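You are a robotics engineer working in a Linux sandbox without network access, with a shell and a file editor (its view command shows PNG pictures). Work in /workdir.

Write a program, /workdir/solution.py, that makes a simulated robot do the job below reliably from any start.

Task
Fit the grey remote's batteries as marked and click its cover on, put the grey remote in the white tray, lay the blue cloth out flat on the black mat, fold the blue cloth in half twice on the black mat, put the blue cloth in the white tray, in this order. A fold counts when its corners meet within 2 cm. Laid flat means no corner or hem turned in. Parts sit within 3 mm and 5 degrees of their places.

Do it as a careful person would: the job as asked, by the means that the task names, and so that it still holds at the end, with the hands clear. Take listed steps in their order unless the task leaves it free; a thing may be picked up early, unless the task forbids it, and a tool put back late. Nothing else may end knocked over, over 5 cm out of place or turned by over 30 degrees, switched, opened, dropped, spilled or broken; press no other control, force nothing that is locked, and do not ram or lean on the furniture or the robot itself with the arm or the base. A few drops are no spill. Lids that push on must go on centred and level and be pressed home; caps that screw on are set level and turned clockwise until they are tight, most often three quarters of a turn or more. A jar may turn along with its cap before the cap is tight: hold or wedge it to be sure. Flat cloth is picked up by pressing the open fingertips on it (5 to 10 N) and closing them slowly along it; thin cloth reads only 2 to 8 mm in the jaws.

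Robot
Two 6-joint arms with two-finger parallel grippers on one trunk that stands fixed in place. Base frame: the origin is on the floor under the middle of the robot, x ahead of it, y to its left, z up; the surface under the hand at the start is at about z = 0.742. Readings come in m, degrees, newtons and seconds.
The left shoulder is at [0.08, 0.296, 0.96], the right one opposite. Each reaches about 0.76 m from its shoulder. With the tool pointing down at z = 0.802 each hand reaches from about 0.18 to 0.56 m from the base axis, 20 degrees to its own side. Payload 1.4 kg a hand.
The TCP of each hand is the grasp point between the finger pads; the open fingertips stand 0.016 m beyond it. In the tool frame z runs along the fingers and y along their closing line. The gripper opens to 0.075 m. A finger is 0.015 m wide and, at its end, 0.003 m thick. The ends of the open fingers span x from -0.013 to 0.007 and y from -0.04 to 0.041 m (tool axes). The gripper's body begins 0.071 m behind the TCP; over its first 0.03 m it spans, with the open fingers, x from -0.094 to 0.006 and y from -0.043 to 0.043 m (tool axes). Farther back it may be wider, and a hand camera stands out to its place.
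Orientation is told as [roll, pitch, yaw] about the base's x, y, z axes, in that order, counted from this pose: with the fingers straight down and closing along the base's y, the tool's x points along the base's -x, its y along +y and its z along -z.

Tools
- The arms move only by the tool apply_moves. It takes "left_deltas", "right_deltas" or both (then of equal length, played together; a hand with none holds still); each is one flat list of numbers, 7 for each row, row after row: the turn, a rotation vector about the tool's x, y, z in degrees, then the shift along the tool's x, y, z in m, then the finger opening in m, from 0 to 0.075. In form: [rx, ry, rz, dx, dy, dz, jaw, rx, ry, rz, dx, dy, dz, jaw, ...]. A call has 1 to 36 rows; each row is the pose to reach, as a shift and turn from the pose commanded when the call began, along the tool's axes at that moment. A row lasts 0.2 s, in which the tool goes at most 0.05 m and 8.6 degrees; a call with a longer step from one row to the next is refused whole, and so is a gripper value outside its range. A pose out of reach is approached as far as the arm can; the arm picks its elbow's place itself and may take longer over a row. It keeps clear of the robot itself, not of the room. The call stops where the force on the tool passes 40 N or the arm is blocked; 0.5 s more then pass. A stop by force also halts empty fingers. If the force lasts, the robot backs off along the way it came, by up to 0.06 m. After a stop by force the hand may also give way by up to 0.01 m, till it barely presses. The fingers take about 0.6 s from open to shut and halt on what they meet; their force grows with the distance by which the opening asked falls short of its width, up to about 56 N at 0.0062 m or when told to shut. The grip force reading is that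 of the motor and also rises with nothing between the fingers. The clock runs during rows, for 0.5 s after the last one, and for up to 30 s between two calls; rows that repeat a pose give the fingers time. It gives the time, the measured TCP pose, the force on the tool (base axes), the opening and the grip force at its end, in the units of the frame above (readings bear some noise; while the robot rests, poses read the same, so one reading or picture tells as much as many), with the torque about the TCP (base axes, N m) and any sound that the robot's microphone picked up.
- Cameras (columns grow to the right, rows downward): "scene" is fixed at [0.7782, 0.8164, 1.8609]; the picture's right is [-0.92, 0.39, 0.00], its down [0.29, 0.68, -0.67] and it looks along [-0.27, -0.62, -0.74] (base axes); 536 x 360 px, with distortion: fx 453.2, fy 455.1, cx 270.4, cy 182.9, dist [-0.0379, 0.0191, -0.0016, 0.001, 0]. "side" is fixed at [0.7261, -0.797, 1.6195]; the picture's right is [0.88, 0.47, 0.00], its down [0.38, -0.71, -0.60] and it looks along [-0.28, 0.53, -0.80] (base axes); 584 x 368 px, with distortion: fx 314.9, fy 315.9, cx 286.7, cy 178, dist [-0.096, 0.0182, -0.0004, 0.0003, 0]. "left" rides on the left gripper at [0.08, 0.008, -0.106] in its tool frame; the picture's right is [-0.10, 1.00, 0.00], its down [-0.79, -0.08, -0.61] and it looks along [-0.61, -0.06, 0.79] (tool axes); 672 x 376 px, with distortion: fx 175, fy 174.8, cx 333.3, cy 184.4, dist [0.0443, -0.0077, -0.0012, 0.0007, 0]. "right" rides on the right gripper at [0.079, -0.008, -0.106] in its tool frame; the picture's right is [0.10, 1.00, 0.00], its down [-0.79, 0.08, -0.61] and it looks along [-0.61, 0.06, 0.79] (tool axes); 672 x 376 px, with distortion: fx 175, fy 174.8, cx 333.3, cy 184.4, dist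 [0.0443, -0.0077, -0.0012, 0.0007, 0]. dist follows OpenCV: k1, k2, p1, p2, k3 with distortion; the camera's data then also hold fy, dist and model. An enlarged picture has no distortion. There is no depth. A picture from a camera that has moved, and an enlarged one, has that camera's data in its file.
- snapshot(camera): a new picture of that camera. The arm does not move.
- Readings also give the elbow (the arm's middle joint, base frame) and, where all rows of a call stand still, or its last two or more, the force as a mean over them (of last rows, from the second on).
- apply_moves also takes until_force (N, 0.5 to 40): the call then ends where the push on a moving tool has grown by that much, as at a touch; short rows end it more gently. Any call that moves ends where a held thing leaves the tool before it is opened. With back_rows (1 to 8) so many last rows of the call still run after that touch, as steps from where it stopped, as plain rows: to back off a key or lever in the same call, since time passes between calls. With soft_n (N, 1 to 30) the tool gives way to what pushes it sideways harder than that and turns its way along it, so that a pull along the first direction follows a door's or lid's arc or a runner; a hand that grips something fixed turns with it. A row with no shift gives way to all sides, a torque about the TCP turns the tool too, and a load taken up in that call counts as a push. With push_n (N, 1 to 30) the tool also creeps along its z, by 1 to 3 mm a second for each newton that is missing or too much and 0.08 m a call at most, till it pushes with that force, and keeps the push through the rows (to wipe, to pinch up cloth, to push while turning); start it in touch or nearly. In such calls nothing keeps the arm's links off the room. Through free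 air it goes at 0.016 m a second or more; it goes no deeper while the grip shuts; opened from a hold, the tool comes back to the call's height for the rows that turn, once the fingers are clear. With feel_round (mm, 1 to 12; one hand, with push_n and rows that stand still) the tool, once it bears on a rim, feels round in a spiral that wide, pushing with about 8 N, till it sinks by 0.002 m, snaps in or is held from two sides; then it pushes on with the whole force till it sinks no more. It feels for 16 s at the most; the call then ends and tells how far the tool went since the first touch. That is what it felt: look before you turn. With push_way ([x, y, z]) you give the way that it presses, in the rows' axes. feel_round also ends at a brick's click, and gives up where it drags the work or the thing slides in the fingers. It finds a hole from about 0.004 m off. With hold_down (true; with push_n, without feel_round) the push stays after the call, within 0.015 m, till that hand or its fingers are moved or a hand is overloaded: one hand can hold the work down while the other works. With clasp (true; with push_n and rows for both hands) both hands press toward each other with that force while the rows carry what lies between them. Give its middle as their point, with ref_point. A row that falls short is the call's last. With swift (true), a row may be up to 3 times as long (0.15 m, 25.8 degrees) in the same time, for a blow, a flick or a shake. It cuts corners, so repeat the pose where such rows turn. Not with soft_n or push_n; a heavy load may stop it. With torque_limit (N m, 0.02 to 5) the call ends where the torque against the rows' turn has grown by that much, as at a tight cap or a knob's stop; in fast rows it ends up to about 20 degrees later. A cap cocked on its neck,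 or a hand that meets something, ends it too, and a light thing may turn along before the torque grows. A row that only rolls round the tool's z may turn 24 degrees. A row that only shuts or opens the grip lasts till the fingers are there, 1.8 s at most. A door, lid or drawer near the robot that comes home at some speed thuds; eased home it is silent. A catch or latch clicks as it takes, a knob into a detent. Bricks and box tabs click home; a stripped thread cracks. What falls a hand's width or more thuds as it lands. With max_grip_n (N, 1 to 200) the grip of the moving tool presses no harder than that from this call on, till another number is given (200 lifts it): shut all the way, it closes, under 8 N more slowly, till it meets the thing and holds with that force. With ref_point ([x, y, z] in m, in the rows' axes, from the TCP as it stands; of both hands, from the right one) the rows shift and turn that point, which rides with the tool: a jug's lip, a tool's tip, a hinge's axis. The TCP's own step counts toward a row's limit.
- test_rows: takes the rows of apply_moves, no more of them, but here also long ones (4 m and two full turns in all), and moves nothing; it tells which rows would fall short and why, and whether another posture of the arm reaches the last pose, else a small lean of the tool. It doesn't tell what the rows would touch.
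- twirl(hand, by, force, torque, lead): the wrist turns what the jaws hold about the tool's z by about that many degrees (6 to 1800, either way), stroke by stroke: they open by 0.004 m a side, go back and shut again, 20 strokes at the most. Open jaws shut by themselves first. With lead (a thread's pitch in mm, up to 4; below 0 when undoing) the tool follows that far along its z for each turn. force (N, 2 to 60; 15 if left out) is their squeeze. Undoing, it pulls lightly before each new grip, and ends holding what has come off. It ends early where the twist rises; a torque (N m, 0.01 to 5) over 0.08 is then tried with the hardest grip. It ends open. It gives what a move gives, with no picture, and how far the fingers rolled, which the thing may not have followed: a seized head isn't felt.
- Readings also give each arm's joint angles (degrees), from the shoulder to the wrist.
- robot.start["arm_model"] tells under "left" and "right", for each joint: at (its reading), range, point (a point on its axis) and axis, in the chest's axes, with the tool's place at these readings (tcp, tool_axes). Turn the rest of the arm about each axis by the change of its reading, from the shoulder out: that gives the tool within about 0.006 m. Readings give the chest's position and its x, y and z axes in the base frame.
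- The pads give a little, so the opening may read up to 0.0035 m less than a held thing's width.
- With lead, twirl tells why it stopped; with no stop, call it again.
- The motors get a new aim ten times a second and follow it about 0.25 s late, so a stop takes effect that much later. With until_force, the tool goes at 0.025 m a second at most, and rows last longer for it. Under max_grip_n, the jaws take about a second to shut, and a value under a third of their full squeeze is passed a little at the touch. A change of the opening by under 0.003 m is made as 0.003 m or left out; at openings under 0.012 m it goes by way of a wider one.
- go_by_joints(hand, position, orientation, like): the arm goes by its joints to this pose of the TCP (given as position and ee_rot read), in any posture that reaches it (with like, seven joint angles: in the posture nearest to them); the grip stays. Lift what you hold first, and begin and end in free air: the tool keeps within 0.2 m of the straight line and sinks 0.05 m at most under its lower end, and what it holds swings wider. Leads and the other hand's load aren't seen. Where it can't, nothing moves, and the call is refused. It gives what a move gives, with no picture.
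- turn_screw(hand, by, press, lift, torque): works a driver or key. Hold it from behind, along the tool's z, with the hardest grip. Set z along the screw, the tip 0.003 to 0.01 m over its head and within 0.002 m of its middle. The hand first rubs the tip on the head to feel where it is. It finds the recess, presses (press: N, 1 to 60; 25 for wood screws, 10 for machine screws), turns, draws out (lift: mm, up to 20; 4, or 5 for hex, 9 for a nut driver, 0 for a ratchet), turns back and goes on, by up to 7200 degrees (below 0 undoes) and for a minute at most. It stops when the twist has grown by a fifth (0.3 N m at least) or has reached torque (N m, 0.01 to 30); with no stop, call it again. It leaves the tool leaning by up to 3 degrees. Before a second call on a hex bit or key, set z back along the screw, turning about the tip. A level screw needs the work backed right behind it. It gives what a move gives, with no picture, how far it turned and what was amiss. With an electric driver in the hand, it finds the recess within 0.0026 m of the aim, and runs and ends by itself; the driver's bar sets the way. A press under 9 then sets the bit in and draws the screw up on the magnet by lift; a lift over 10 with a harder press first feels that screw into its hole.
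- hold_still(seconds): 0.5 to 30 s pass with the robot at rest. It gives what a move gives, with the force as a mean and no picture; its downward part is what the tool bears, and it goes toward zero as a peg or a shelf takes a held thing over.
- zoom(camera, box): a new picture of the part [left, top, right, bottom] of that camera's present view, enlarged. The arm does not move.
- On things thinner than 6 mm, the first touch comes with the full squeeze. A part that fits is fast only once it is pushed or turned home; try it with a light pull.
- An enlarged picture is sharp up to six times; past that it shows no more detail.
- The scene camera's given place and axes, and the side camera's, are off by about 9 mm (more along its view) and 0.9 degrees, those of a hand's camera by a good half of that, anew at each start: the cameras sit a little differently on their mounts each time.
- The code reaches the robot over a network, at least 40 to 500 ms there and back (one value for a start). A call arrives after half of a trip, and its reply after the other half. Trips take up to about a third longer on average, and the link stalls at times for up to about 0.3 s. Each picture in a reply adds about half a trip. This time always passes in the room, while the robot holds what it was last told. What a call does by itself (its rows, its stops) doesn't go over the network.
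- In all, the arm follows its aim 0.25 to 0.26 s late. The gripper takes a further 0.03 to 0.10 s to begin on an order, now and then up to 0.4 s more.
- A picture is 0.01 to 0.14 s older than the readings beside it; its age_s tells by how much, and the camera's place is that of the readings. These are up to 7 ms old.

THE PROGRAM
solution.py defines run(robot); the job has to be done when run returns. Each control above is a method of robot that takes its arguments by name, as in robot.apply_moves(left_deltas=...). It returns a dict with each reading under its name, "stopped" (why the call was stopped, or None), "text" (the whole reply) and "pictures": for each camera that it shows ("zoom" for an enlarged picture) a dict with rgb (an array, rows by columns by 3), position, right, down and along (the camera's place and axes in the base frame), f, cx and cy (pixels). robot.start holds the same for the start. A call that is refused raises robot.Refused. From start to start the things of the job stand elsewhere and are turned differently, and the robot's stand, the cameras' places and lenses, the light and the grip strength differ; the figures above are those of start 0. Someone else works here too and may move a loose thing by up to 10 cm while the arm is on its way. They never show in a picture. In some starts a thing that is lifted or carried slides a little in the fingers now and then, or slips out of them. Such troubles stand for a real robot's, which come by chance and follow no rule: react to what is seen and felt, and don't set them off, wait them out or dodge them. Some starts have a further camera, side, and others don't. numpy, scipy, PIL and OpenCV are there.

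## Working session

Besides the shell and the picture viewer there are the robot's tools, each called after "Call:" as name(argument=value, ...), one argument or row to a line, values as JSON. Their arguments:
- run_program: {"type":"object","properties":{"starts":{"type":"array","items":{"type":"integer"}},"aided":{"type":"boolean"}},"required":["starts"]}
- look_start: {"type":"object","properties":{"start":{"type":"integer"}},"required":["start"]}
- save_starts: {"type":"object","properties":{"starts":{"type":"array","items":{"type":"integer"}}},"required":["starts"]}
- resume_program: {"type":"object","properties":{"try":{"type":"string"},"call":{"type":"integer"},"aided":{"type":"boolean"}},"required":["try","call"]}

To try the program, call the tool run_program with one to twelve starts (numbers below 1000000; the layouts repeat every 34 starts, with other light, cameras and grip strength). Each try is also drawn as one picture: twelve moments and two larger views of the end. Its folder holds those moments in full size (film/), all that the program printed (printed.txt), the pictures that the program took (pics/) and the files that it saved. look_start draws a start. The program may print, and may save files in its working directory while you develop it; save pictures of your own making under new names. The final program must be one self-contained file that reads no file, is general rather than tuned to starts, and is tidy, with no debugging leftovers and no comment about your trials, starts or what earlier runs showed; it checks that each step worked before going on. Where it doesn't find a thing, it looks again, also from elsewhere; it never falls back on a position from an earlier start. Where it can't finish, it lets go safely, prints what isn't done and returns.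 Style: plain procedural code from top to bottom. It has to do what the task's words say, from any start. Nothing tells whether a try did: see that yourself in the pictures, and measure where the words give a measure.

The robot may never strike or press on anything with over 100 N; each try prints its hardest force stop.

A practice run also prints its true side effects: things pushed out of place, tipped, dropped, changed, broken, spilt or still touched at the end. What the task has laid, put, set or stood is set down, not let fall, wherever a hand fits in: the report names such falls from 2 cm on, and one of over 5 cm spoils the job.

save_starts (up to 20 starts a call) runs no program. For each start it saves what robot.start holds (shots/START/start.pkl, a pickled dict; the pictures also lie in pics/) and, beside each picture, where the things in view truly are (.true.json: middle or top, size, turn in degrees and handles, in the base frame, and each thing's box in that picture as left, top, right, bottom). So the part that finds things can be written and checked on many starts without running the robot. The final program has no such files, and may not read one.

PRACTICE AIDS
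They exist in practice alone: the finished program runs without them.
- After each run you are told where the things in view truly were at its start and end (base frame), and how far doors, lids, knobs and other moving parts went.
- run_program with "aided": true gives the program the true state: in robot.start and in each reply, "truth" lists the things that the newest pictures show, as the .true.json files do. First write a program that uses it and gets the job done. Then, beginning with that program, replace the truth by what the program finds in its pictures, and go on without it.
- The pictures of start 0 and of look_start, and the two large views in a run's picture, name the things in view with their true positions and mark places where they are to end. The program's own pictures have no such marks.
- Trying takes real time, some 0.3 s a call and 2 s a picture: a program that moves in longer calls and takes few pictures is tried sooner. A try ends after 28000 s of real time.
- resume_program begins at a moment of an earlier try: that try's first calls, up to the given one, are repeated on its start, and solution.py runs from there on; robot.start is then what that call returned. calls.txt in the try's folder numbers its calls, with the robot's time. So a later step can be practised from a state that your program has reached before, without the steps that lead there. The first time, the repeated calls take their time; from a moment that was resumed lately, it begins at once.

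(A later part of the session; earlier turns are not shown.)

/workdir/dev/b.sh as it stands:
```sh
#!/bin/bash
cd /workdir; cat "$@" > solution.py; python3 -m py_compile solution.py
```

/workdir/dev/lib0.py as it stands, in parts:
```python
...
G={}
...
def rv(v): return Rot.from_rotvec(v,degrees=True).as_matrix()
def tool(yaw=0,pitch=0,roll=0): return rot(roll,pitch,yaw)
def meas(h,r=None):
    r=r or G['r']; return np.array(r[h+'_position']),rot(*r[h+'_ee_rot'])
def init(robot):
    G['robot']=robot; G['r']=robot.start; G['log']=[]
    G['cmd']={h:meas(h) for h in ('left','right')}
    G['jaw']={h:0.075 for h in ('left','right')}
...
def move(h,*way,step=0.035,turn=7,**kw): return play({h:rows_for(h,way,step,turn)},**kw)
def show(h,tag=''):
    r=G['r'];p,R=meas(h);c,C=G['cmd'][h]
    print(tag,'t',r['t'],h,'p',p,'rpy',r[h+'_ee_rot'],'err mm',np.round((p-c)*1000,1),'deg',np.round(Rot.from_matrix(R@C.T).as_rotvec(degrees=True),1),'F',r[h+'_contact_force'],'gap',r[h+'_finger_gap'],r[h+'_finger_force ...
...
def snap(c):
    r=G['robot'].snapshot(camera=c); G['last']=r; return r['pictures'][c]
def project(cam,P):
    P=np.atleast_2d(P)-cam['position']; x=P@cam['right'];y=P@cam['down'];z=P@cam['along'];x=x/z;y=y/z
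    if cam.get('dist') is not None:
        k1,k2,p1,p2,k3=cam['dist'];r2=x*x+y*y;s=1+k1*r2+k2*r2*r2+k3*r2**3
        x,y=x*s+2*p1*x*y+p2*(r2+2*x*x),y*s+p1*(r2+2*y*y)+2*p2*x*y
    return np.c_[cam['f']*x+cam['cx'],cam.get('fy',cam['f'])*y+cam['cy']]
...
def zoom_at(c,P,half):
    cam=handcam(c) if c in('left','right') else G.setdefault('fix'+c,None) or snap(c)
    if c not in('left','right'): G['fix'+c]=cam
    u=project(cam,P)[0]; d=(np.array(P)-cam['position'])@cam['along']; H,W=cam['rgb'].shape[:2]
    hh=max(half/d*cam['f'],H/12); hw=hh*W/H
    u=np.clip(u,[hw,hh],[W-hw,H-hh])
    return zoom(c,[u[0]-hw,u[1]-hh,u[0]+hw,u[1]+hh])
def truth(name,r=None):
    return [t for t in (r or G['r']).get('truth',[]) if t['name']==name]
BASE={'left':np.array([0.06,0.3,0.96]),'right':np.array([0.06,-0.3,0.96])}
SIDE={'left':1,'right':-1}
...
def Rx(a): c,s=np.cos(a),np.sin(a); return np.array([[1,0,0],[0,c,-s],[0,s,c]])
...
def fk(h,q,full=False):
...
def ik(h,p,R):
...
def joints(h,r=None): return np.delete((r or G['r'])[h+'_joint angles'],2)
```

Call:
run_program(
  starts=[0,1,2],
  aided=true,
)

```text
start 0: the program ran to its end; ended at 130 s after 92 calls; force stops 0; side effects: none; picture: runs/006_start0/film.png
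truly, at the start (base frame, m): grey remote middle [0.394, 0.238, 0.751], turned -89.0 degrees; red battery middle [0.274, 0.236, 0.747], turned -140.0 degrees; red battery middle [0.474, 0.276, 0.747], turned 5.0 degrees; battery cover middle [0.322, 0.209, 0.746], turned -93.0 degrees; white tray top [0.516, -0.465, 0.744], turned -70.0 degrees; blue cloth middle [0.645, 0.296, 0.763], its own corners [[0.549, 0.357, 0.741], [0.558, 0.257, 0.741], [0.701, 0.225, 0.746], [0.655, 0.39, 0.741]], 23% lying open; black mat top [0.486, -0.08, 0.742], turned -90.0 degrees; battery rest middle [0.319, 0.3, 0.745], turned -90.0 degrees
truly, at the end (base frame, m): grey remote middle [0.394, 0.238, 0.751], turned -89.0 degrees; red battery middle [0.274, 0.236, 0.747], turned -140.0 degrees; red battery middle [0.474, 0.276, 0.747], turned 5.0 degrees; battery cover middle [0.322, 0.209, 0.746], turned -93.0 degrees; white tray top [0.516, -0.465, 0.744], turned -70.0 degrees; blue cloth middle [0.645, 0.296, 0.763], its own corners [[0.549, 0.357, 0.741], [0.558, 0.257, 0.741], [0.701, 0.225, 0.746], [0.655, 0.39, 0.741]], 23% lying open; black mat top [0.486, -0.08, 0.742], turned -90.0 degrees; white tray middle [0.516, -0.465, 0.752], turned -70.0 degrees; battery rest middle [0.319, 0.3, 0.745], turned -90.0 degrees
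ap 0.075 0.0 q [16.2, 30.9, 0.0, 63.7, 67.1, 85.8, -23.5]
 t 97.8 right p [ 0.2934 -0.22    0.9187] rpy [14.7, -7.6, 33.7] err mm [ 1.8  0.1 -1.6] deg [-0.8  0.3  0.8] F [3.7, 1.9, 0.1] gap 0.075 0.0 q [11.8, 3.4, 0.0, 115.4, 59.8, 73.6, -22.7]
 t 100.5 right p [ 0.4038 -0.1254  0.9137] rpy [11.8, -21.6, 25.0] err mm [-8.3 -3.3  1.5] deg [0.  0.7 0.8] F [-3.4, -3.0, -1.0] gap 0.075 0.1 q [21.7, 16.8, 0.0, 101.3, 41.0, 77.0, -3.1]
 t 103.2 right p [0.3267 0.0063 0.9537] rpy [1.3, -7.0, 16.7] err mm [-2.4  1.   3.6] deg [ 0.9 -0.2  1.1] F [-3.4, -3.9, -2.1] gap 0.075 0.0 q [46.8, 33.0, 0.0, 67.0, 73.3, 92.3, 29.9]
 t 105.5 right p [ 0.3572 -0.069   0.9097] rpy [11.4, -17.0, 6.6] err mm [ 0.3 -1.4 -5.6] deg [-1.1  1.  -0.9] F [3.9, 2.9, 1.3] gap 0.075 0.0 q [33.8, 14.7, 0.0, 104.6, 40.5, 87.4, 25.9]
 t 107.8 right p [0.41   0.0126 0.9339] rpy [4.8, -20.5, -0.9] err mm [-1.9  1.5  4.8] deg [ 0.7 -0.4  0.8] F [-4.7, -5.6, -1.8] gap 0.075 0.0 q [41.9, 35.1, 0.0, 68.9, 57.5, 100.1, 40.3]
 t 110.5 right p [ 0.3239 -0.1186  0.9857] rpy [-9.6, -13.1, -9.1] err mm [ 1.1  4.5 -4. ] deg [0.3 0.5 1. ] F [2.7, 2.5, 0.6] gap 0.075 0.1 q [37.2, 15.2, 0.0, 85.2, 77.6, 106.1, 47.1]
 t 112.8 right p [ 0.3383 -0.2226  0.9895] rpy [3.8, -2.4, -19.4] err mm [ 0.2 -1.8 -1.7] deg [-0.8  0.7 -0.9] F [3.9, 0.5, 2.5] gap 0.075 0.1 q [10.0, 8.1, 0.0, 93.5, 74.5, 87.8, 29.4]
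 t 115.5 right p [ 0.4124 -0.084   0.9178] rpy [-10.6, -18.9, -26.5] err mm [-3.1  2.8  0.6] deg [0.6 0.1 0.8] F [-3.9, -3.2, -1.9] gap 0.075 0.0 q [34.9, 38.0, 0.0, 67.3, 75.2, 111.5, 63.3]
 t 118.0 right p [ 0.4129 -0.0493  0.8913] rpy [6.9, -0.5, -35.1] err mm [-0.3 -1.6 -9.2] deg [-1.4  1.   0.6] F [5.7, 3.0, 0.6] gap 0.075 0.1 q [29.2, 35.7, 0.0, 78.1, 59.7, 87.5, 64.4]
 t 120.7 right p [ 0.2704 -0.072   0.9529] rpy [19.5, 4.5, -44.1] err mm [ 2.  -2.2  1.2] deg [-0.7 -0.1  0.2] F [2.0, 0.7, 1.4] gap 0.075 0.1 q [35.1, -7.0, 0.0, 121.3, 47.3, 82.2, 81.2]
 t 123.4 right p [ 0.4172 -0.1205  0.9974] rpy [10.8, -1.7, -53.1] err mm [-3.6  0.6  2. ] deg [ 0.7 -0.4 -0.2] F [-4.9, -1.3, -2.3] gap 0.075 0.1 q [20.0, 20.8, 0.0, 76.6, 71.7, 88.4, 73.1]
 t 125.9 right p [ 0.3217 -0.0968  0.9717] rpy [5.0, 4.8, -61.1] err mm [ 2.1 -4.1 -2.8] deg [-1.2  0.7  0.4] F [3.9, 1.2, 2.0] gap 0.075 0.0 q [27.7, 7.5, 0.0, 99.6, 67.9, 85.1, 89.2]
 t 129.2 right p [ 0.5354 -0.1991  0.9033] rpy [10.1, 22.0, -70.3] err mm [-0.5 -2.3  3.5] deg [-0.8 -0.5 -0.4] F [-7.4, 0.3, -1.3] gap 0.075 0.0 q [-0.6, 51.8, 0.0, 54.3, 71.6, 66.0, 72.1]

start 1: the program ran to its end; ended at 111 s after 92 calls; force stops 0; side effects: none; picture: runs/006_start1/film.png
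truly, at the start (base frame, m): grey remote middle [0.362, 0.299, 0.751], turned -94.0 degrees; red battery middle [0.269, 0.489, 0.747], turned 28.0 degrees; red battery middle [0.223, 0.281, 0.747], turned -67.0 degrees; battery cover middle [0.288, 0.243, 0.746], turned -81.0 degrees; white tray top [0.485, -0.418, 0.744], turned -67.0 degrees; blue cloth middle [0.549, 0.351, 0.757], its own corners [[0.447, 0.368, 0.741], [0.49, 0.269, 0.741], [0.627, 0.377, 0.741], [0.498, 0.445, 0.747]], 30% lying open; black mat top [0.436, -0.03, 0.742], turned -90.0 degrees; battery rest middle [0.269, 0.35, 0.745], turned -90.0 degrees
truly, at the end (base frame, m): grey remote middle [0.362, 0.299, 0.751], turned -94.0 degrees; red battery middle [0.269, 0.489, 0.747], turned 28.0 degrees; red battery middle [0.223, 0.281, 0.747], turned -67.0 degrees; battery cover middle [0.288, 0.243, 0.746], turned -81.0 degrees; white tray top [0.485, -0.418, 0.744], turned -67.0 degrees; blue cloth middle [0.549, 0.351, 0.757], its own corners [[0.447, 0.368, 0.741], [0.49, 0.269, 0.741], [0.627, 0.377, 0.741], [0.498, 0.445, 0.747]], 30% lying open; black mat top [0.436, -0.03, 0.742], turned -90.0 degrees; battery rest middle [0.269, 0.35, 0.745], turned -90.0 degrees
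 q [6.9, 27.3, 0.0, 75.8, 66.8, 72.4, -34.3]
 t 84.0 right p [ 0.411  -0.1508  0.985 ] rpy [-3.2, -13.3, 33.2] err mm [ -0.8   1.4 -10.6] deg [0.1 1.5 0.6] F [-0.5, 0.1, -2.5] gap 0.0751 0.1 q [24.5, 21.2, 0.0, 77.3, 67.7, 91.1, -8.5]
 t 86.4 right p [ 0.2558 -0.0784  0.9429] rpy [14.4, 1.0, 24.3] err mm [ 2.4 -3.4 -3.7] deg [-1.4  0.3  0. ] F [3.9, 2.1, 1.4] gap 0.0751 0.1 q [38.5, 11.8, 0.0, 101.4, 64.1, 75.8, 14.7]
 t 88.8 right p [0.2748 0.0949 0.9986] rpy [0.5, -22.4, 16.0] err mm [-2.3 -0.5  4.9] deg [1.  0.2 0.7] F [-2.9, -6.7, -3.8] gap 0.0751 0.1 q [63.5, 34.0, 0.0, 55.7, 74.3, 106.0, 45.1]
 t 91.7 right p [ 0.317  -0.1144  0.8674] rpy [-3.7, -22.0, 7.4] err mm [-0.4 -0.4 -4.7] deg [-1.2  0.5 -0.2] F [2.7, 3.8, 0.0] gap 0.0751 0.1 q [39.5, 7.9, 0.0, 122.4, 32.6, 104.7, 30.6]
 t 93.9 right p [0.2665 0.0322 0.9056] rpy [-6.4, 3.1, -1.3] err mm [ 2.9 -2.   4.4] deg [ 0.3 -0.9  0.1] F [-2.4, -6.6, -1.9] gap 0.0751 0.1 q [53.4, 40.9, 0.0, 66.9, 79.2, 91.2, 54.5]
 t 96.0 right p [ 0.3211 -0.026   0.9379] rpy [6.2, -18.0, -10.0] err mm [-3.2  3.7 -2.8] deg [ 0.1  1.3 -0. ] F [3.0, 4.8, 0.7] gap 0.0751 0.2 q [46.0, 15.1, 0.0, 96.5, 52.9, 101.2, 53.5]
 t 97.8 right p [ 0.2569 -0.015   0.8959] rpy [16.9, -15.6, -18.1] err mm [ 3.1 -1.5 -4.2] deg [-1.3  0.1  0.1] F [3.6, 3.5, 0.5] gap 0.0751 0.1 q [52.8, 4.1, 0.0, 121.4, 33.2, 98.5, 67.0]
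 t 100.1 right p [ 0.2953 -0.1695  0.9168] rpy [14.9, -8.6, -27.8] err mm [ 3.7  0.6 -3.5] deg [-0.4 -0.1 -0.7] F [2.4, 1.3, -0.4] gap 0.0751 0.1 q [19.8, -8.1, 0.0, 127.6, 43.8, 86.2, 47.0]
 t 102.3 right p [ 0.4126 -0.0734  0.9147] rpy [12.5, -22.1, -36.1] err mm [ 0.5 -1.3  2.5] deg [ 0.9 -0.4  0. ] F [-1.4, -3.2, -0.6] gap 0.0751 0.0 q [33.6, 19.3, 0.0, 97.7, 42.9, 105.6, 64.5]
 t 104.5 right p [ 0.295  -0.0817  0.9895] rpy [2.5, 3.5, -43.5] err mm [-0.5 -0.7 -8.8] deg [-1.2  0.7  0.9] F [-1.1, 1.2, -3.8] gap 0.0751 0.0 q [33.2, 10.3, 0.0, 91.8, 76.2, 86.0, 76.8]
 t 106.6 right p [ 0.3545 -0.0181  0.9202] rpy [12.4, -17.4, -52.5] err mm [-2.4 -0.5  4.9] deg [0.6 0.5 0.3] F [0.2, -1.2, 0.8] gap 0.0751 0.1 q [45.3, 20.3, 0.0, 94.0, 55.1, 108.6, 94.2]
 t 108.4 right p [0.4136 0.0002 0.9054] rpy [9.5, -1.1, -60.8] err mm [ 0.4 -2.1  4.9] deg [-0.1 -1.1  0.6] F [-5.7, -4.7, -1.0] gap 0.0751 0.1 q [35.7, 34.3, 0.0, 77.4, 59.0, 92.2, 96.2]
 t 110.5 right p [0.3922 0.0797 0.8766] rpy [-6.9, 12.1, -69.8] err mm [ 3.6 -3.7  4.6] deg [-0.1 -1.1 -0. ] F [-6.8, -5.9, -1.7] gap 0.0751 0.0 q [39.7, 57.3, 0.0, 46.4, 78.9, 76.3, 108.4]

start 2: the program ran to its end; ended at 126 s after 92 calls; force stops 0; side effects: none; picture: runs/006_start2/film.png
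truly, at the start (base frame, m): grey remote middle [0.391, 0.263, 0.751], turned 94.0 degrees; red battery middle [0.315, 0.407, 0.747], turned -74.0 degrees; red battery middle [0.241, 0.15, 0.747], turned -165.0 degrees; battery cover middle [0.251, 0.209, 0.746], turned -87.0 degrees; white tray top [0.407, -0.463, 0.744], turned -75.0 degrees; blue cloth middle [0.616, 0.302, 0.759], its own corners [[0.524, 0.337, 0.741], [0.553, 0.224, 0.741], [0.681, 0.277, 0.741], [0.604, 0.385, 0.751]], 26% lying open; black mat top [0.436, -0.08, 0.742], turned -90.0 degrees; battery rest middle [0.269, 0.3, 0.745], turned -90.0 degrees
truly, at the end (base frame, m): grey remote middle [0.391, 0.263, 0.751], turned 94.0 degrees; red battery middle [0.315, 0.407, 0.747], turned -74.0 degrees; red battery middle [0.241, 0.15, 0.747], turned -165.0 degrees; battery cover middle [0.251, 0.209, 0.746], turned -87.0 degrees; white tray top [0.407, -0.463, 0.744], turned -75.0 degrees; blue cloth middle [0.616, 0.302, 0.759], its own corners [[0.524, 0.337, 0.741], [0.553, 0.224, 0.741], [0.681, 0.277, 0.741], [0.604, 0.385, 0.751]], 26% lying open; black mat top [0.436, -0.08, 0.742], turned -90.0 degrees; battery rest middle [0.269, 0.3, 0.745], turned -90.0 degrees; white tray middle [0.407, -0.463, 0.752], turned -75.0 degrees
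gap 0.075 0.0 q [27.1, 8.3, 0.0, 112.4, 53.5, 103.5, -15.8]
 t 95.8 right p [ 0.2645 -0.0172  0.9036] rpy [-6.7, 3.1, 33.5] err mm [ 0.9 -1.4  2.4] deg [ 0.5 -0.7  0.6] F [-3.5, -4.8, -0.6] gap 0.075 0.1 q [54.1, 32.9, 0.0, 80.4, 72.0, 95.2, 20.6]
 t 98.2 right p [ 0.3247 -0.0806  0.938 ] rpy [6.0, -18.4, 23.7] err mm [ 0.4 -0.9 -2.7] deg [-0.6  0.6 -0.7] F [4.0, 2.5, 1.2] gap 0.075 0.1 q [37.3, 7.9, 0.0, 105.6, 47.2, 88.4, 12.9]
 t 100.3 right p [ 0.2562 -0.0669  0.8968] rpy [17.0, -14.7, 16.0] err mm [ 2.4 -3.4 -3.3] deg [-1.3  0.2 -0. ] F [3.5, 1.4, 0.3] gap 0.075 0.0 q [41.4, 0.5, 0.0, 124.8, 34.3, 80.8, 24.9]
 t 102.9 right p [ 0.2906 -0.2214  0.9159] rpy [14.7, -8.1, 6.8] err mm [-1.  -1.3 -4.4] deg [-0.6  0.1 -0.4] F [-1.9, 1.3, -1.8] gap 0.075 0.1 q [8.7, -3.2, 0.0, 122.8, 51.7, 75.6, 2.0]
 t 105.5 right p [ 0.4052 -0.1262  0.9107] rpy [11.4, -21.3, -0.8] err mm [-6.9 -4.1 -1.5] deg [-0.   1.   0.6] F [-3.6, -1.4, -0.1] gap 0.075 0.0 q [23.4, 13.8, 0.0, 106.0, 36.2, 88.0, 22.5]
 t 108.0 right p [0.3254 0.004  0.9534] rpy [1.4, -6.8, -9.4] err mm [-3.7 -1.3  3.3] deg [ 0.9 -0.4  0.7] F [-4.4, -5.2, -1.6] gap 0.075 0.0 q [45.7, 30.7, 0.0, 70.6, 73.6, 94.7, 54.9]
 t 110.5 right p [ 0.3017 -0.1296  0.9953] rpy [3.6, 3.3, -19.2] err mm [ 6.2  1.4 -3. ] deg [-0.4 -0.4 -0.6] F [3.7, 1.9, 1.8] gap 0.075 0.2 q [26.3, 11.0, 0.0, 89.7, 79.1, 85.2, 45.6]
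 t 112.9 right p [ 0.3575 -0.0664  0.9223] rpy [13.1, -18.0, -26.9] err mm [0.6 1.2 7. ] deg [ 0.6 -0.2  0.5] F [0.7, -0.8, 1.8] gap 0.075 0.0 q [36.7, 11.1, 0.0, 106.4, 42.6, 99.8, 59.8]
 t 115.0 right p [0.4113 0.0111 0.9323] rpy [5.2, -19.6, -35.7] err mm [-0.6  0.   3.2] deg [ 1.2 -0.2  0.4] F [-5.0, -5.0, -2.2] gap 0.075 0.0 q [42.9, 39.4, 0.0, 61.6, 69.6, 108.0, 76.2]
 t 117.4 right p [ 0.4134 -0.0494  0.8912] rpy [6.9, -0.6, -44.9] err mm [ 0.2 -1.7 -9.3] deg [-1.3  1.1 -0.6] F [5.1, 3.7, 0.6] gap 0.075 0.1 q [29.2, 33.8, 0.0, 81.2, 58.2, 88.7, 74.1]
 t 120.0 right p [ 0.2692 -0.0731  0.9517] rpy [19.6, 4.7, -52.5] err mm [ 0.8 -3.3 -0. ] deg [-0.5  0.1  0.4] F [2.4, 0.5, 1.9] gap 0.075 0.0 q [36.6, -9.7, 0.0, 124.0, 46.0, 85.3, 90.7]
 t 122.7 right p [0.3862 0.0326 0.8721] rpy [-7.2, 12.1, -60.4] err mm [-2.4 -0.8  0.1] deg [-0.1 -0.8  0.9] F [-5.4, -3.6, -1.3] gap 0.075 0.1 q [35.7, 52.0, 0.0, 57.4, 76.6, 77.3, 94.7]
 t 125.5 right p [ 0.422  -0.1186  0.99  ] rpy [9.1, -1.5, -70.4] err mm [ 1.2  2.5 -5.4] deg [ 0.1  1.1 -0.4] F [5.8, 2.3, 1.9] gap 0.075 0.1 q [21.1, 20.5, 0.0, 78.4, 71.9, 91.7, 91.2]
```

```bash
cd /workdir; cat > dev/cal1.py <<'E'
exec(open('dev/lib0.py').read())
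import sys
from scipy.optimize import least_squares
from scipy.ndimage import map_coordinates, gaussian_filter
def camR(c): 
    A=np.array([c['right'],c['down'],c['along']]).T; u,_,v=np.linalg.svd(A); return u@v
def withpose(c,p,A): return dict(c,position=p,right=A[:,0],down=A[:,1],along=A[:,2])
def pert(c,x): return withpose(c,c['position']+x[:3],Rot.from_rotvec(x[3:6]).as_matrix()@camR(c))
def greenness(rgb):
    f=rgb.astype(float)+3; return (f[...,1]-0.5*(f[...,0]+f[...,2]))/f.sum(2)
def matfit(pic,mat,verbose=False):
    g=gaussian_filter(greenness(pic['rgb']),0.8); lum=gaussian_filter(pic['rgb'][...,1].astype(float),0.6)
    C=np.array([[1,1],[1,-1],[-1,-1],[-1,1]])*0.21; P=[];N=[]
    for i in range(4):
        a,b=C[i],C[(i+1)%4]
        for t in np.linspace(0.02,0.98,80): P.append(np.r_[a+(b-a)*t,0]+mat); N.append(np.r_[(a+b)/0.42,0])
    P=np.array(P);N=np.array(N);T=np.cross(N,[0,0,1]);x=np.zeros(6);H,W=g.shape
    for it,rng in enumerate([30,20,10,5,3,3]):
        c=pert(pic,x);z=(P-c['position'])@c['along'];d=np.linalg.norm(P-c['position'],axis=1)
        u=project(c,P);t=project(c,P+T*0.001)-u;t/=np.linalg.norm(t,axis=1)[:,None];n=np.c_[t[:,1],-t[:,0]]
        n*=np.sign(((project(c,P+N*0.001)-u)*n).sum(1))[:,None]
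        s=np.arange(-rng-3,rng+3.1,0.25);S=u[:,None]+s[None,:,None]*n[:,None]
        pr=map_coordinates(g,[S[...,1],S[...,0]],order=1,cval=np.nan);pl=map_coordinates(lum,[S[...,1],S[...,0]],order=1,cval=np.nan)
        src=pr if it<3 else pl
        dd=np.nan_to_num(src[:,16:-8]-src[:,8:-16],nan=-1);k=dd.argmax(1);ii=np.arange(len(k))
        w=np.clip(dd-0.6*dd.max(1)[:,None],0,None)*(abs(np.arange(dd.shape[1])-k[:,None])<8);off=(w*s[12:-12]).sum(1)/(w.sum(1)+1e-9)
        ok=(z>0.42*d)&(pr[ii,k+24]>0.05)&(abs(pr[ii,k])<0.025)&(pl[ii,k+24]>pl[ii,k]*1.3)
        if ok.sum()<40: return None
        tgt=(u+off[:,None]*n)[ok]
        f=lambda x:np.r_[((project(pert(pic,x),P[ok])-tgt)*n[ok]).sum(1),x[:3]/0.02*0.3,x[3:]/0.1*0.3]
        sol=least_squares(f,x,loss='cauchy',f_scale=max(0.3,rng/10));x=sol.x
    res=f(x)[:-6];cov=np.linalg.inv(sol.jac.T@sol.jac)*0.15**2*4
    return x,np.median(abs(res)),[int(ok[i*80:i*80+80].sum()) for i in range(4)],cov,(P[ok],tgt,n[ok])
if __name__=='__main__':
  for s in (0,1,2):
    mat,out,fix=pickle.load(open(f'runs/006_start{s}/cal.pkl','rb'));res=[]
    for h,r,pic,cmd in out:
        o=matfit(pic,mat)
        if o is None: continue
        x,e,n,cov,obs=o; res.append((h,r,pic,cmd,x,cov,obs))
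        if s==0: print(h,np.round(joints(h,r)),np.round(x[:3]*1000,1),np.round(np.degrees(x[3:]),2),round(e,2),n,np.round(np.sqrt(np.diag(cov))[[0,3]]*[1000,57],2))
    for c in fix: o=matfit(fix[c],mat); print(c,np.round(o[0][:3]*1000,1),np.degrees(o[0][3:]),o[1:3])
    pickle.dump(res,open(f'dev/cal{s}.pkl','wb'))
E
python3 dev/cal1.py
```

```text
left [ 29.  19. 106.  37.  85. -78.] [ 4.2 -7.5 12.8] [ 1.72 -2.95 -1.57] 0.06 [78, 46, 56, 73] [0.54 0.02]
left [ 30.  23.  88.  58.  69. -69.] [ 7.8 -5.6  9.1] [ 1.26 -3.53 -1.81] 0.06 [60, 69, 80, 24] [0.51 0.03]
left [ 31.  38.  73.  52.  82. -60.] [ 4.9 -4.9 10.2] [ 1.51 -3.15 -1.75] 0.07 [72, 55, 53, 55] [0.84 0.02]
left [ 55.   7.  98.  66. 102. -31.] [ 3.5 -7.3  6.9] [ 0.78 -3.15 -2.15] 0.07 [80, 46, 79, 79] [0.36 0.05]
left [ 54.  32.  84.  46. 103. -23.] [ 1.2 -5.   6. ] [ 1.16 -3.4  -2.08] 0.05 [75, 50, 52, 0] [0.61 0.05]
left [ 34.  27.  81.  70.  97. -33.] [ 5.2 -4.4  6. ] [ 1.27 -2.78 -2.34] 0.05 [27, 27, 43, 79] [1.86 0.1 ]
left [ 47.  10. 104.  66. 100. -12.] [ 5.  -3.2  5.3] [ 0.96 -2.85 -2.49] 0.06 [26, 28, 23, 79] [0.95 0.17]
left [ 36.   5. 121.  39.  87. -13.] [4.2 0.4 2.5] [ 1.42 -3.64 -1.94] 0.06 [49, 54, 80, 78] [0.28 0.04]
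left [61. 43. 66. 60. 97. 19.] [ 2.2  1.1 -2.6] [ 0.69 -3.65 -2.08] 0.06 [54, 70, 53, 48] [0.12 0.07]
left [ 32.  -4. 116.  48.  75.  -0.] [ 2.9  2.6 -1.9] [ 1.42 -4.04 -1.41] 0.05 [57, 72, 78, 79] [0.21 0.05]
left [ 48.  10. 120.  24.  82.  22.] [ 2.9  3.8 -4.4] [ 1.07 -4.19 -1.18] 0.07 [49, 73, 74, 78] [0.1  0.05]
left [44. 30. 66. 69. 86. 27.] [-2.5  1.4 -3.4] [ 1.21 -3.84 -2.04] 0.06 [63, 75, 51, 67] [0.24 0.07]
left [43. 30. 86. 58. 83. 35.] [-3.2  1.5 -4. ] [ 1.48 -3.89 -2.38] 0.06 [28, 38, 80, 58] [0.21 0.19]
left [ 31.   9. 105.  49.  92.  32.] [-4.   3.6 -1.7] [ 1.84 -3.27 -1.91] 0.07 [56, 80, 57, 78] [0.2  0.05]
left [34. 40. 69. 68. 85. 44.] [-5.   4.  -4.1] [ 1.59 -3.57 -2.11] 0.06 [46, 78, 0, 52] [0.94 0.13]
left [ 48.  51.  36.  73. 103.  62.] [-8.   0.1 -5. ] [ 1.87 -3.42 -1.7 ] 0.05 [73, 54, 0, 66] [0.62 0.07]
left [42. 23. 90. 58. 76. 71.] [-11.    1.7  -7.4] [ 1.47 -4.04 -2.2 ] 0.07 [31, 80, 80, 26] [0.19 0.1 ]
left [ 45.  22.  79.  57. 102.  75.] [-7.7  0.3 -4.4] [ 2.11 -3.24 -1.32] 0.07 [80, 44, 3, 73] [0.48 0.08]
left [33. 44. 55. 79. 81. 78.] [-12.1   0.2  -4.3] [ 1.67 -3.56 -2.42] 0.07 [58, 50, 37, 71] [0.28 0.06]
left [43. 23. 82. 62. 99. 93.] [-12.   -1.2  -4.3] [ 2.   -3.18 -1.97] 0.08 [73, 32, 29, 79] [0.41 0.07]
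left [37. 43. 72. 51. 92. 97.] [-14.7  -1.8  -5.6] [ 2.23 -3.4  -2.04] 0.09 [68, 18, 30, 64] [0.43 0.05]
left [18. 32. 69. 67. 75. 92.] [-15.6  -2.8  -5.1] [ 2.52 -3.28 -1.67] 0.06 [65, 0, 27, 80] [2.3  0.09]
right [ 30.  60.  38.  79. 115. -81.] [-5.2  1.8  8. ] [-0.18 -1.74 -1.78] 0.06 [65, 80, 80, 0] [0.76 0.04]
right [ 16.  17.  80.  76.  77. -84.] [-1.8 -1.3  8.9] [-1.03 -0.25 -1.62] 0.06 [64, 15, 80, 69] [0.64 0.04]
right [  3.  -1. 109.  66.  68. -86.] [-2.3 -3.3  7.8] [-0.93  0.21 -1.48] 0.07 [77, 42, 80, 66] [0.49 0.03]
right [ 58.  14.  97.  60. 107. -28.] [-5.5 -0.4  6.3] [ 0.31 -1.4  -1.44] 0.06 [64, 0, 49, 69] [0.57 0.08]
right [ 18. -22. 131.  56.  87. -56.] [-4.  -1.7  8. ] [-0.37 -0.74 -1.81] 0.06 [61, 79, 78, 61] [0.31 0.06]
right [ 26.  -1. 131.  32.  78. -39.] [-3.5 -3.8  6.8] [-0.55 -0.52 -2.03] 0.06 [68, 45, 53, 54] [0.2  0.05]
right [ 27.   4. 117.  50. 101. -32.] [-4.3 -0.6  6.5] [-0.08 -1.34 -1.83] 0.05 [40, 79, 68, 28] [0.55 0.07]
right [ 36.   9. 104.  51.  80. -14.] [-3.7 -3.2  5.6] [-0.53 -0.81 -2.03] 0.06 [67, 34, 49, 68] [0.24 0.06]
right [ 16.  31.  64.  67.  86. -24.] [-5.   0.3  5.4] [-0.11 -0.63 -1.9 ] 0.06 [80, 33, 31, 70] [0.62 0.06]
right [ 12.   3. 115.  60.  74. -23.] [-2.6 -1.7  5.2] [-1.08 -0.59 -1.45] 0.04 [21, 79, 79, 59] [0.24 0.06]
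right [ 22.  17. 101.  41.  77.  -3.] [-4.2 -2.3  4.5] [-0.35 -0.48 -2.02] 0.06 [69, 48, 25, 79] [0.25 0.05]
right [47. 33. 67. 73. 92. 30.] [-5.3  2.   2.9] [-0.4  -1.53 -1.58] 0.05 [55, 68, 47, 80] [0.16 0.06]
right [ 34.  15. 105.  40.  87.  26.] [-4.4 -0.5  2.8] [-0.32 -0.98 -2.09] 0.05 [56, 68, 20, 70] [0.14 0.07]
right [ 42.  35.  69.  58. 100.  40.] [-5.8  1.4  2.1] [-0.04 -1.39 -1.81] 0.06 [71, 60, 0, 66] [0.59 0.06]
right [ 37.  15.  85.  78. 106.  47.] [-5.   3.5  1.9] [-0.29 -2.05 -1.37] 0.06 [57, 80, 60, 79] [0.17 0.08]
right [10.  8. 94. 74. 88. 29.] [-3.   1.8  3.6] [-1.13 -1.09 -1.96] 0.06 [58, 80, 47, 71] [0.23 0.07]
right [ 35.  38.  67.  75. 112.  63.] [-3.9  4.1  1.3] [-0.4  -2.24 -1.31] 0.06 [69, 80, 6, 48] [0.26 0.06]
right [29. 36. 78. 60. 88. 64.] [-4.2  2.9  1.3] [-1.16 -1.31 -1.61] 0.05 [53, 45, 41, 58] [0.19 0.05]
right [ 35.  -7. 121.  47.  82.  81.] [-2.6  0.9  2. ] [-0.84 -1.14 -2.21] 0.05 [54, 55, 80, 80] [0.16 0.07]
right [20. 21. 77. 72. 88. 73.] [-3.9  3.7  3.5] [-0.9  -1.18 -1.85] 0.06 [74, 75, 36, 30] [0.69 0.07]
right [ 28.   8. 100.  68.  85.  89.] [-1.9  1.5  2.2] [-1.33 -1.31 -1.95] 0.05 [59, 57, 62, 51] [0.3  0.08]
right [-1. 52. 54. 72. 66. 72.] [-2.2  2.2  3.4] [-1.4  -0.01 -1.61] 0.06 [57, 68, 33, 0] [0.95 0.06]
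scene [ 7.2 -8.  -0.1] [ 0.2457 -0.9935 -0.1238] (np.float64(0.05283705179362186), [79, 80, 80, 79])
side [-8.1  5.1 -3.1] [ 0.3743 -0.0795 -0.1494] (np.float64(0.05976092118668486), [80, 78, 57, 51])
scene [4.8 9.7 3.7] [ 0.2632  0.556  -0.4174] (np.float64(0.059227510743976065), [80, 69, 79, 80])
side [-4.1 -3.  -1.4] [ 0.2902  0.2102 -0.0288] (np.float64(0.05995044651819813), [80, 62, 63, 71])
scene [-4.1 -2.7 -2. ] [ 0.0632  0.0163 -0.7897] (np.float64(0.047316050330099835), [78, 79, 79, 73])
side [8.2 5.9 9.6] [ 0.1049 -0.0104 -0.075 ] (np.float64(0.0467022874167948), [79, 80, 79, 75])
```

```bash
cd /workdir; cat > dev/cal2.py <<'E'
exec(open('dev/cal1.py').read().split("if __name__")[0])
CAMT={'left':np.array([0.0797,0.0078,-0.1063]),'right':np.array([0.0797,-0.0078,-0.1063])}
def grav(h,q):
    p,R,pts,ax=fk(h,q,True)
    ms=[(1,(pts[1]+pts[2])/2,1.2),(2,(pts[2]+pts[3])/2,0.9),(3,(pts[3]+pts[4])/2,0.45),(4,pts[4]+R[:,2]*0.015,0.4),(5,pts[4]+R@[0.005,0,0.07],0.7)]
    tau=np.zeros(6)
    for j in range(6):
        for k,c,m in ms:
            if k>=j: tau[j]+=ax[j]@np.cross(c-pts[j],[0,0,-9.81*m])
    return tau
def model(h,r,pic,cmd,th,use):
    p,R=meas(h,r);q=ik(h,p,R);dq=th[:6].copy()
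    if 'g' in use: dq+=th[12:18]*grav(h,q)
    if 'b' in use: dq+=th[18:24]*np.tanh(grav(h,q)/0.1)
    if 'f' in use: dq+=th[30:36]*np.sign(ik(h,*cmd)-q)
    if 's' in use: dq+=th[36:42]*np.radians(q-[30,20,90,60,90,0])
    p2,R2=fk(h,q+dq)
    if 'B' in use:
        Q=rv(th[24:27]);p2=BASE[h]+Q@(p2-BASE[h])+th[27:30]/1000;R2=Q@R2
    t=R.T@(pic['position']-p)+th[6:9]/1000;A=R2@rv(th[9:12])@R.T@camR(pic)
    return np.r_[p2+R2@t-pic['position'],Rot.from_matrix(A@camR(pic).T).as_rotvec()]
if __name__=='__main__':
 for s in (0,1,2):
  D=pickle.load(open(f'dev/cal{s}.pkl','rb'))
  for h in('left','right'):
    d=[e for e in D if e[0]==h]
    Ws=[np.linalg.cholesky(np.linalg.inv(e[5]+np.diag([1e-4**2]*3+[5e-4**2]*3))).T for e in d]
    for use in ['','g','gb','gB','gbB','gbBf','gbBs']:
        f=lambda th:np.concatenate([W@(model(*e[:4],th,use)-e[4]) for e,W in zip(d,Ws)]+[th*0.2])
        sol=least_squares(f,np.zeros(42),loss='soft_l1',f_scale=2);th=sol.x
        E=np.array([model(*e[:4],th,use)-e[4] for e in d])
        print(s,h,use,'cost %.0f'%sol.cost,np.round(np.median(abs(E),0)*np.r_[[1000]*3,[57.3]*3],2))
        if use in('g','gbB'): print('    off',np.round(th[:6],2),'cam',np.round(th[6:12],2),'g',np.round(th[13:18],2),'b',np.round(th[19:24],2),'B',np.round(th[24:30],2))
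E
timeout 550 python3 dev/cal2.py
```

```text
(no output)
```

```bash
cd /workdir; export OMP_NUM_THREADS=1; cat > dev/cal2.py <<'E'
exec(open('dev/cal1.py').read().split("if __name__")[0])
def grav(h,q):
    p,R,pts,ax=fk(h,q,True)
    ms=[(1,(pts[1]+pts[2])/2,1.2),(2,(pts[2]+pts[3])/2,0.9),(3,(pts[3]+pts[4])/2,0.45),(4,pts[4]+R[:,2]*0.015,0.4),(5,pts[4]+R@[0.005,0,0.07],0.7)]
    tau=np.zeros(6)
    for j in range(6):
        for k,c,m in ms:
            if k>=j: tau[j]+=ax[j]@np.cross(c-pts[j],[0,0,-9.81*m])
    return tau
def vR(a,i):
    c,s=np.cos(a),np.sin(a);M=np.zeros((len(a),3,3));j,k=(i+1)%3,(i+2)%3
    M[:,i,i]=1;M[:,j,j]=c;M[:,k,k]=c;M[:,k,j]=s;M[:,j,k]=-s;return M
def vfk(h,q):
    s=SIDE[h];q=np.radians(q).T
    R=vR(-s*q[0],2);p=BASE[h]+R@[0.02,0,0]
    R=R@vR(q[1],1);p=p+R@[0,0,0.264]
    R=R@vR(q[2],1);p=p+R@[-0.06,0,0.245]
    R=R@vR(q[3],1);p=p+R@[0,0,0.074]
    R=R@vR(-s*q[4],0)@vR(q[5],1)@Rx(s*np.pi/2);return p+R@[0.044,0,0.1663],R
def prep(h,d):
    PR=[meas(h,e[1]) for e in d];q=np.array([ik(h,*x) for x in PR])
    return dict(q=q,g=np.array([grav(h,x) for x in q]),f=np.sign(np.array([ik(h,*e[3]) for e in d])-q),
      t=np.array([R.T@(e[2]['position']-p) for (p,R),e in zip(PR,d)]),M=np.array([R.T@camR(e[2]) for (p,R),e in zip(PR,d)]),
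      cp=np.array([e[2]['position'] for e in d]),cR=np.array([camR(e[2]) for e in d]),x=np.array([e[4] for e in d]),
      W=np.array([np.linalg.cholesky(np.linalg.inv(e[5]+np.diag([1e-4**2]*3+[5e-4**2]*3))).T for e in d]))
def model(h,D,th,use):
    q=D['q'];dq=th[:6]+0*q
    if 'g' in use: dq+=th[12:18]*D['g']
    if 'b' in use: dq+=th[18:24]*np.tanh(D['g']/0.1)
    if 'f' in use: dq+=th[30:36]*D['f']
    if 's' in use: dq+=th[36:42]*np.radians(q-[30,20,90,60,90,0])
    p2,R2=vfk(h,q+dq)
    if 'B' in use:
        Q=rv(th[24:27]);p2=BASE[h]+(p2-BASE[h])@Q.T+th[27:30]/1000;R2=Q@R2
    A=R2@rv(th[9:12])@D['M']
    return np.c_[p2+np.einsum('nij,nj->ni',R2,D['t']+th[6:9]/1000)-D['cp'],Rot.from_matrix(A@D['cR'].transpose(0,2,1)).as_rotvec()]-D['x']
if __name__=='__main__':
 for s in (0,1,2):
  DD=pickle.load(open(f'dev/cal{s}.pkl','rb'))
  for h in('left','right'):
    D=prep(h,[e for e in DD if e[0]==h])
    for use in ['','g','gb','gB','gbB','gbBf','gbBs']:
        f=lambda th:np.r_[np.einsum('nij,nj->ni',D['W'],model(h,D,th,use)).ravel(),th*0.2]
        sol=least_squares(f,np.zeros(42),method='lm',max_nfev=800);th=sol.x
        E=model(h,D,th,use)
        print(s,h,use,'cost %.0f'%sol.cost,np.round(np.median(abs(E),0)*np.r_[[1000]*3,[57.3]*3],2),flush=True)
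        if use in('g','gbB'): print('    off',np.round(th[:6],2),'cam',np.round(th[6:12],2),'g',np.round(th[13:18],2),'b',np.round(th[19:24],2),'B',np.round(th[24:30],2))
E
timeout 250 python3 dev/cal2.py
```

```text
0 left  cost 2637 [2.16 1.1  1.03 0.16 0.28 0.16]
0 left g cost 2402 [1.5  1.49 1.07 0.19 0.26 0.15]
    off [ 1.3  -1.02  0.1  -1.34  2.78 16.01] cam [-8.69 40.97 -1.4  -0.05 -0.37 17.48] g [0.06 0.05 0.45 1.08 3.33] b [0. 0. 0. 0. 0.] B [0. 0. 0. 0. 0. 0.]
0 left gb cost 2385 [1.55 1.5  1.05 0.18 0.25 0.15]
0 left gB cost 552 [0.67 0.55 0.49 0.07 0.07 0.13]
0 left gbB cost 535 [0.72 0.53 0.47 0.07 0.08 0.12]
    off [ 0.19  0.35 -0.01 -1.62  2.08 -2.71] cam [ 0.89  4.39 -3.2   0.05 -0.37 -0.56] g [0.03 0.03 0.15 3.21 0.04] b [ 0.35 -0.01  0.09 -0.27  1.08] B [-0.04 -1.26 -0.19 -5.61 -4.66 -0.21]
0 left gbBf cost 127 [0.32 0.28 0.41 0.04 0.04 0.04]
0 left gbBs cost 463 [0.65 0.58 0.52 0.08 0.06 0.1 ]
0 right  cost 1284 [0.66 0.63 0.6  0.16 0.1  0.13]
0 right g cost 979 [0.68 0.65 0.65 0.11 0.07 0.12]
    off [ 0.43 -1.01  0.59 -0.62  1.44 -0.11] cam [ 1.62  1.87 -5.16 -0.1  -0.28  2.17] g [0.05 0.01 0.28 0.52 1.05] b [0. 0. 0. 0. 0.] B [0. 0. 0. 0. 0. 0.]
0 right gb cost 820 [0.68 0.6  0.72 0.12 0.08 0.1 ]
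0 right gB cost 605 [0.48 0.66 0.34 0.06 0.05 0.11]
0 right gbB cost 521 [0.42 0.64 0.33 0.05 0.03 0.11]
    off [ 0.27  0.14  0.48 -0.59  1.16 -0.08] cam [ 1.39  1.86 -4.12 -0.14 -0.24  2.3 ] g [ 0.04 -0.14  0.3  -1.22 -0.09] b [ 0.14  0.48  0.09  0.47 -0.14] B [ 0.08 -0.96  0.26 -1.04 -1.38  0.62]
0 right gbBf cost 222 [0.28 0.31 0.27 0.03 0.05 0.06]
0 right gbBs cost 504 [0.32 0.64 0.31 0.06 0.04 0.11]
1 left  cost 2173 [2.1  1.   0.94 0.13 0.25 0.16]
1 left g cost 1690 [1.1  1.1  0.7  0.14 0.16 0.09]
    off [ 1.2  -1.51  1.64 -2.04  2.19 12.83] cam [ 1.93 25.05 -6.77 -0.48  0.17 11.39] g [ 0.08 -0.08  0.46  0.71  9.58] b [0. 0. 0. 0. 0.] B [0. 0. 0. 0. 0. 0.]
1 left gb cost 1682 [1.11 1.11 0.67 0.15 0.16 0.09]
1 left gB cost 493 [0.66 0.64 0.24 0.08 0.07 0.11]
1 left gbB cost 479 [0.63 0.63 0.25 0.07 0.07 0.1 ]
    off [ 0.15  0.13  0.15 -1.6   1.75  1.31] cam [ 5.68  1.65 -6.18 -0.37  0.22  0.63] g [ 0.04 -0.03  0.13  0.54 -0.03] b [0.13 0.15 0.17 0.13 1.04] B [-0.19 -0.93 -0.15 -6.54 -3.38 -0.64]
1 left gbBf cost 139 [0.23 0.31 0.28 0.04 0.04 0.05]
1 left gbBs cost 408 [0.33 0.41 0.2  0.06 0.06 0.09]
1 right  cost 93287 [ 5.   10.19  3.13  1.05  0.55  0.31]
1 right g cost 87897 [ 3.16 11.86  2.08  1.26  0.38  0.31]
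    off [ 1.11 -6.89  4.45 -1.54  0.92  6.74] cam [ -7.62 -12.13   8.4   -0.56   0.97  -2.88] g [  0.29  -0.13   1.2    1.92 -20.6 ] b [0. 0. 0. 0. 0.] B [0. 0. 0. 0. 0. 0.]
1 right gb cost 87764 [ 3.2  12.15  2.03  1.23  0.4   0.33]
1 right gB cost 70616 [5.38 7.2  3.99 0.77 0.94 0.16]
1 right gbB cost 70370 [5.1  7.13 4.15 0.78 0.97 0.17]
    off [-0.1   4.6  -4.37 -1.05  0.78 19.77] cam [-16.96 -37.04  19.53  -0.17   1.28 -16.93] g [-0.2   0.79  1.14 -8.99 -0.34] b [ 4.6  -4.49 -0.06  1.81 -2.93] B [  2.32  -3.56   0.09 -35.75 -14.8   18.11]
1 right gbBf cost 68490 [5.74 7.48 3.84 0.71 0.86 0.23]
1 right gbBs cost 64791 [6.5  7.06 3.53 0.77 1.08 0.42]
2 left  cost 1755 [2.37 1.13 1.3  0.1  0.31 0.12]
2 left g cost 1223 [1.35 1.23 0.84 0.08 0.17 0.08]
    off [-0.23 -1.54  1.73 -1.63 -1.44 -7.1 ] cam [-0.27 -8.23  1.43 -0.1   0.01 -5.36] g [ 0.08 -0.11  0.42  1.66  6.3 ] b [0. 0. 0. 0. 0.] B [0. 0. 0. 0. 0. 0.]
2 left gb cost 1220 [1.35 1.23 0.83 0.08 0.17 0.08]
2 left gB cost 397 [0.36 0.56 0.19 0.04 0.06 0.1 ]
2 left gbB cost 390 [0.37 0.57 0.18 0.05 0.06 0.1 ]
    off [-0.36  0.06  0.2  -1.64 -1.92 -3.86] cam [-1.21  0.21  1.39 -0.02  0.06 -1.79] g [ 0.02 -0.05  0.24  1.88 -0.05] b [ 0.06  0.2   0.06 -0.09  0.81] B [ 0.26 -0.52  0.35 -6.29  0.95  0.81]
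2 left gbBf cost 206 [0.35 0.37 0.26 0.05 0.06 0.06]
2 left gbBs cost 359 [0.34 0.49 0.24 0.05 0.07 0.07]
2 right  cost 7079 [2.27 2.09 1.2  0.22 0.25 0.11]
2 right g cost 3338 [1.13 2.52 0.92 0.25 0.25 0.11]
    off [ 1.35 -4.43  3.69 -4.39  1.69  1.84] cam [ 0.81 -0.05  0.02  0.07 -0.16 -2.55] g [ 0.22 -0.08  0.62  1.06  1.99] b [0. 0. 0. 0. 0.] B [0. 0. 0. 0. 0. 0.]
2 right gb cost 3115 [0.96 2.52 0.98 0.28 0.25 0.11]
2 right gB cost 424 [0.36 0.36 0.24 0.05 0.05 0.09]
2 right gbB cost 409 [0.39 0.33 0.27 0.05 0.06 0.09]
    off [ 0.05 -0.18  0.3  -4.08  1.48 -1.65] cam [ 0.08  3.32  1.77  0.06 -0.   -0.23] g [ 0.06  0.05  0.29 -0.67  0.02] b [-0.18  0.3   0.03  0.3  -0.56] B [  0.26  -0.86   0.06 -13.94   4.09   1.97]
2 right gbBf cost 199 [0.23 0.25 0.28 0.05 0.04 0.05]
2 right gbBs cost 346 [0.34 0.48 0.3  0.05 0.05 0.07]
```

```bash
cd /workdir; cat >> dev/lib0.py <<'E'
_print=print
def log(*a):
    with open('log.txt','a') as f: _print(*a,file=f)
def cloth(tag=''):
    c=truth('blue cloth',G.get('last'))
    if c: log(tag,'cloth',{k:v for k,v in c[0].items() if k not in('name','box','corners')})
E
cat > dev/e3.py <<'E'
print=log
def run(robot):
    init(robot); T0=time.time()
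    mat=np.array(truth('black mat',robot.start)[0]['top']); c=np.array(truth('blue cloth',robot.start)[0]['centre'])
    h='left';R=tool(0,-15)
    move('right',([0.3,-0.35,1.0],tool(30)))
    p=np.r_[c[:2]+[-0.02,0],0.86]
    move(h,(p,R)); show(h); snap(h)
    p[2]=0.768
    move(h,(p,R),step=0.02); show(h); snap(h)
    move(h,(p,R,0.0)); show(h); snap(h); print(time.time()-T0)
    move(h,([p[0]-0.05,p[1],1.08],R)); show(h); zoom_at('scene',[p[0]-0.05,p[1],0.95],0.2);cloth();print(time.time()-T0)
    move(h,([mat[0],mat[1]+0.05,1.1],tool(-30,-20))); show(h); zoom_at('scene',[mat[0],mat[1]+0.05,0.95],0.22);cloth();print(time.time()-T0)
    for k in range(2):
        G['r']=robot.hold_still(seconds=1);zoom_at('scene',[mat[0],mat[1]+0.05,0.95],0.22);cloth();print(time.time()-T0)
    zoom_at('side',[mat[0],mat[1]+0.05,0.95],0.22); snap('left'); snap('right')
    move(h,([mat[0]+0.0,mat[1]+0.15,0.98],),([mat[0]+0.0,mat[1]+0.0,0.85],),([mat[0],mat[1]-0.08,0.79],tool(-40,-10)),step=0.03);show(h)
    move(h,(None,None,0.05),([mat[0]-0.1,mat[1]+0.1,1.0],tool(-30,0)));show(h);zoom_at('scene',mat,0.2);cloth();snap(h);print(time.time()-T0)
E
dev/b.sh dev/lib0.py dev/e3.py
```

```text
(no output)
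```

Call:
run_program(
  starts=[1],
  aided=true,
)

```text
start 1: the program ran to its end; ended at 24 s after 24 calls; force stops 0; side effects: none; picture: runs/007_start1/film.png
truly, at the start (base frame, m): grey remote middle [0.362, 0.299, 0.751], turned -94.0 degrees; red battery middle [0.269, 0.489, 0.747], turned 28.0 degrees; red battery middle [0.223, 0.281, 0.747], turned -67.0 degrees; battery cover middle [0.288, 0.243, 0.746], turned -81.0 degrees; white tray top [0.485, -0.418, 0.744], turned -67.0 degrees; blue cloth middle [0.549, 0.351, 0.757], its own corners [[0.447, 0.368, 0.741], [0.49, 0.269, 0.741], [0.627, 0.377, 0.741], [0.498, 0.445, 0.747]], 30% lying open; black mat top [0.436, -0.03, 0.742], turned -90.0 degrees; battery rest middle [0.269, 0.35, 0.745], turned -90.0 degrees
truly, at the end (base frame, m): grey remote middle [0.362, 0.299, 0.751], turned -94.0 degrees; red battery middle [0.269, 0.489, 0.747], turned 28.0 degrees; red battery middle [0.223, 0.281, 0.747], turned -67.0 degrees; battery cover middle [0.288, 0.243, 0.746], turned -81.0 degrees; white tray top [0.485, -0.418, 0.744], turned -67.0 degrees; blue cloth middle [0.468, 0.047, 0.758], its own corners [[0.366, 0.101, 0.743], [0.398, 0.123, 0.743], [0.524, 0.138, 0.743], [0.483, 0.13, 0.746]], 28% lying open; black mat top [0.436, -0.03, 0.742], turned -90.0 degrees; battery rest middle [0.269, 0.35, 0.745], turned -90.0 degrees; white tray middle [0.485, -0.418, 0.752], turned -67.0 degrees; round lens middle [0.286, -0.705, 0.758], turned -90.0 degrees; round lens middle [0.336, -0.705, 0.758], turned -90.0 degrees
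```

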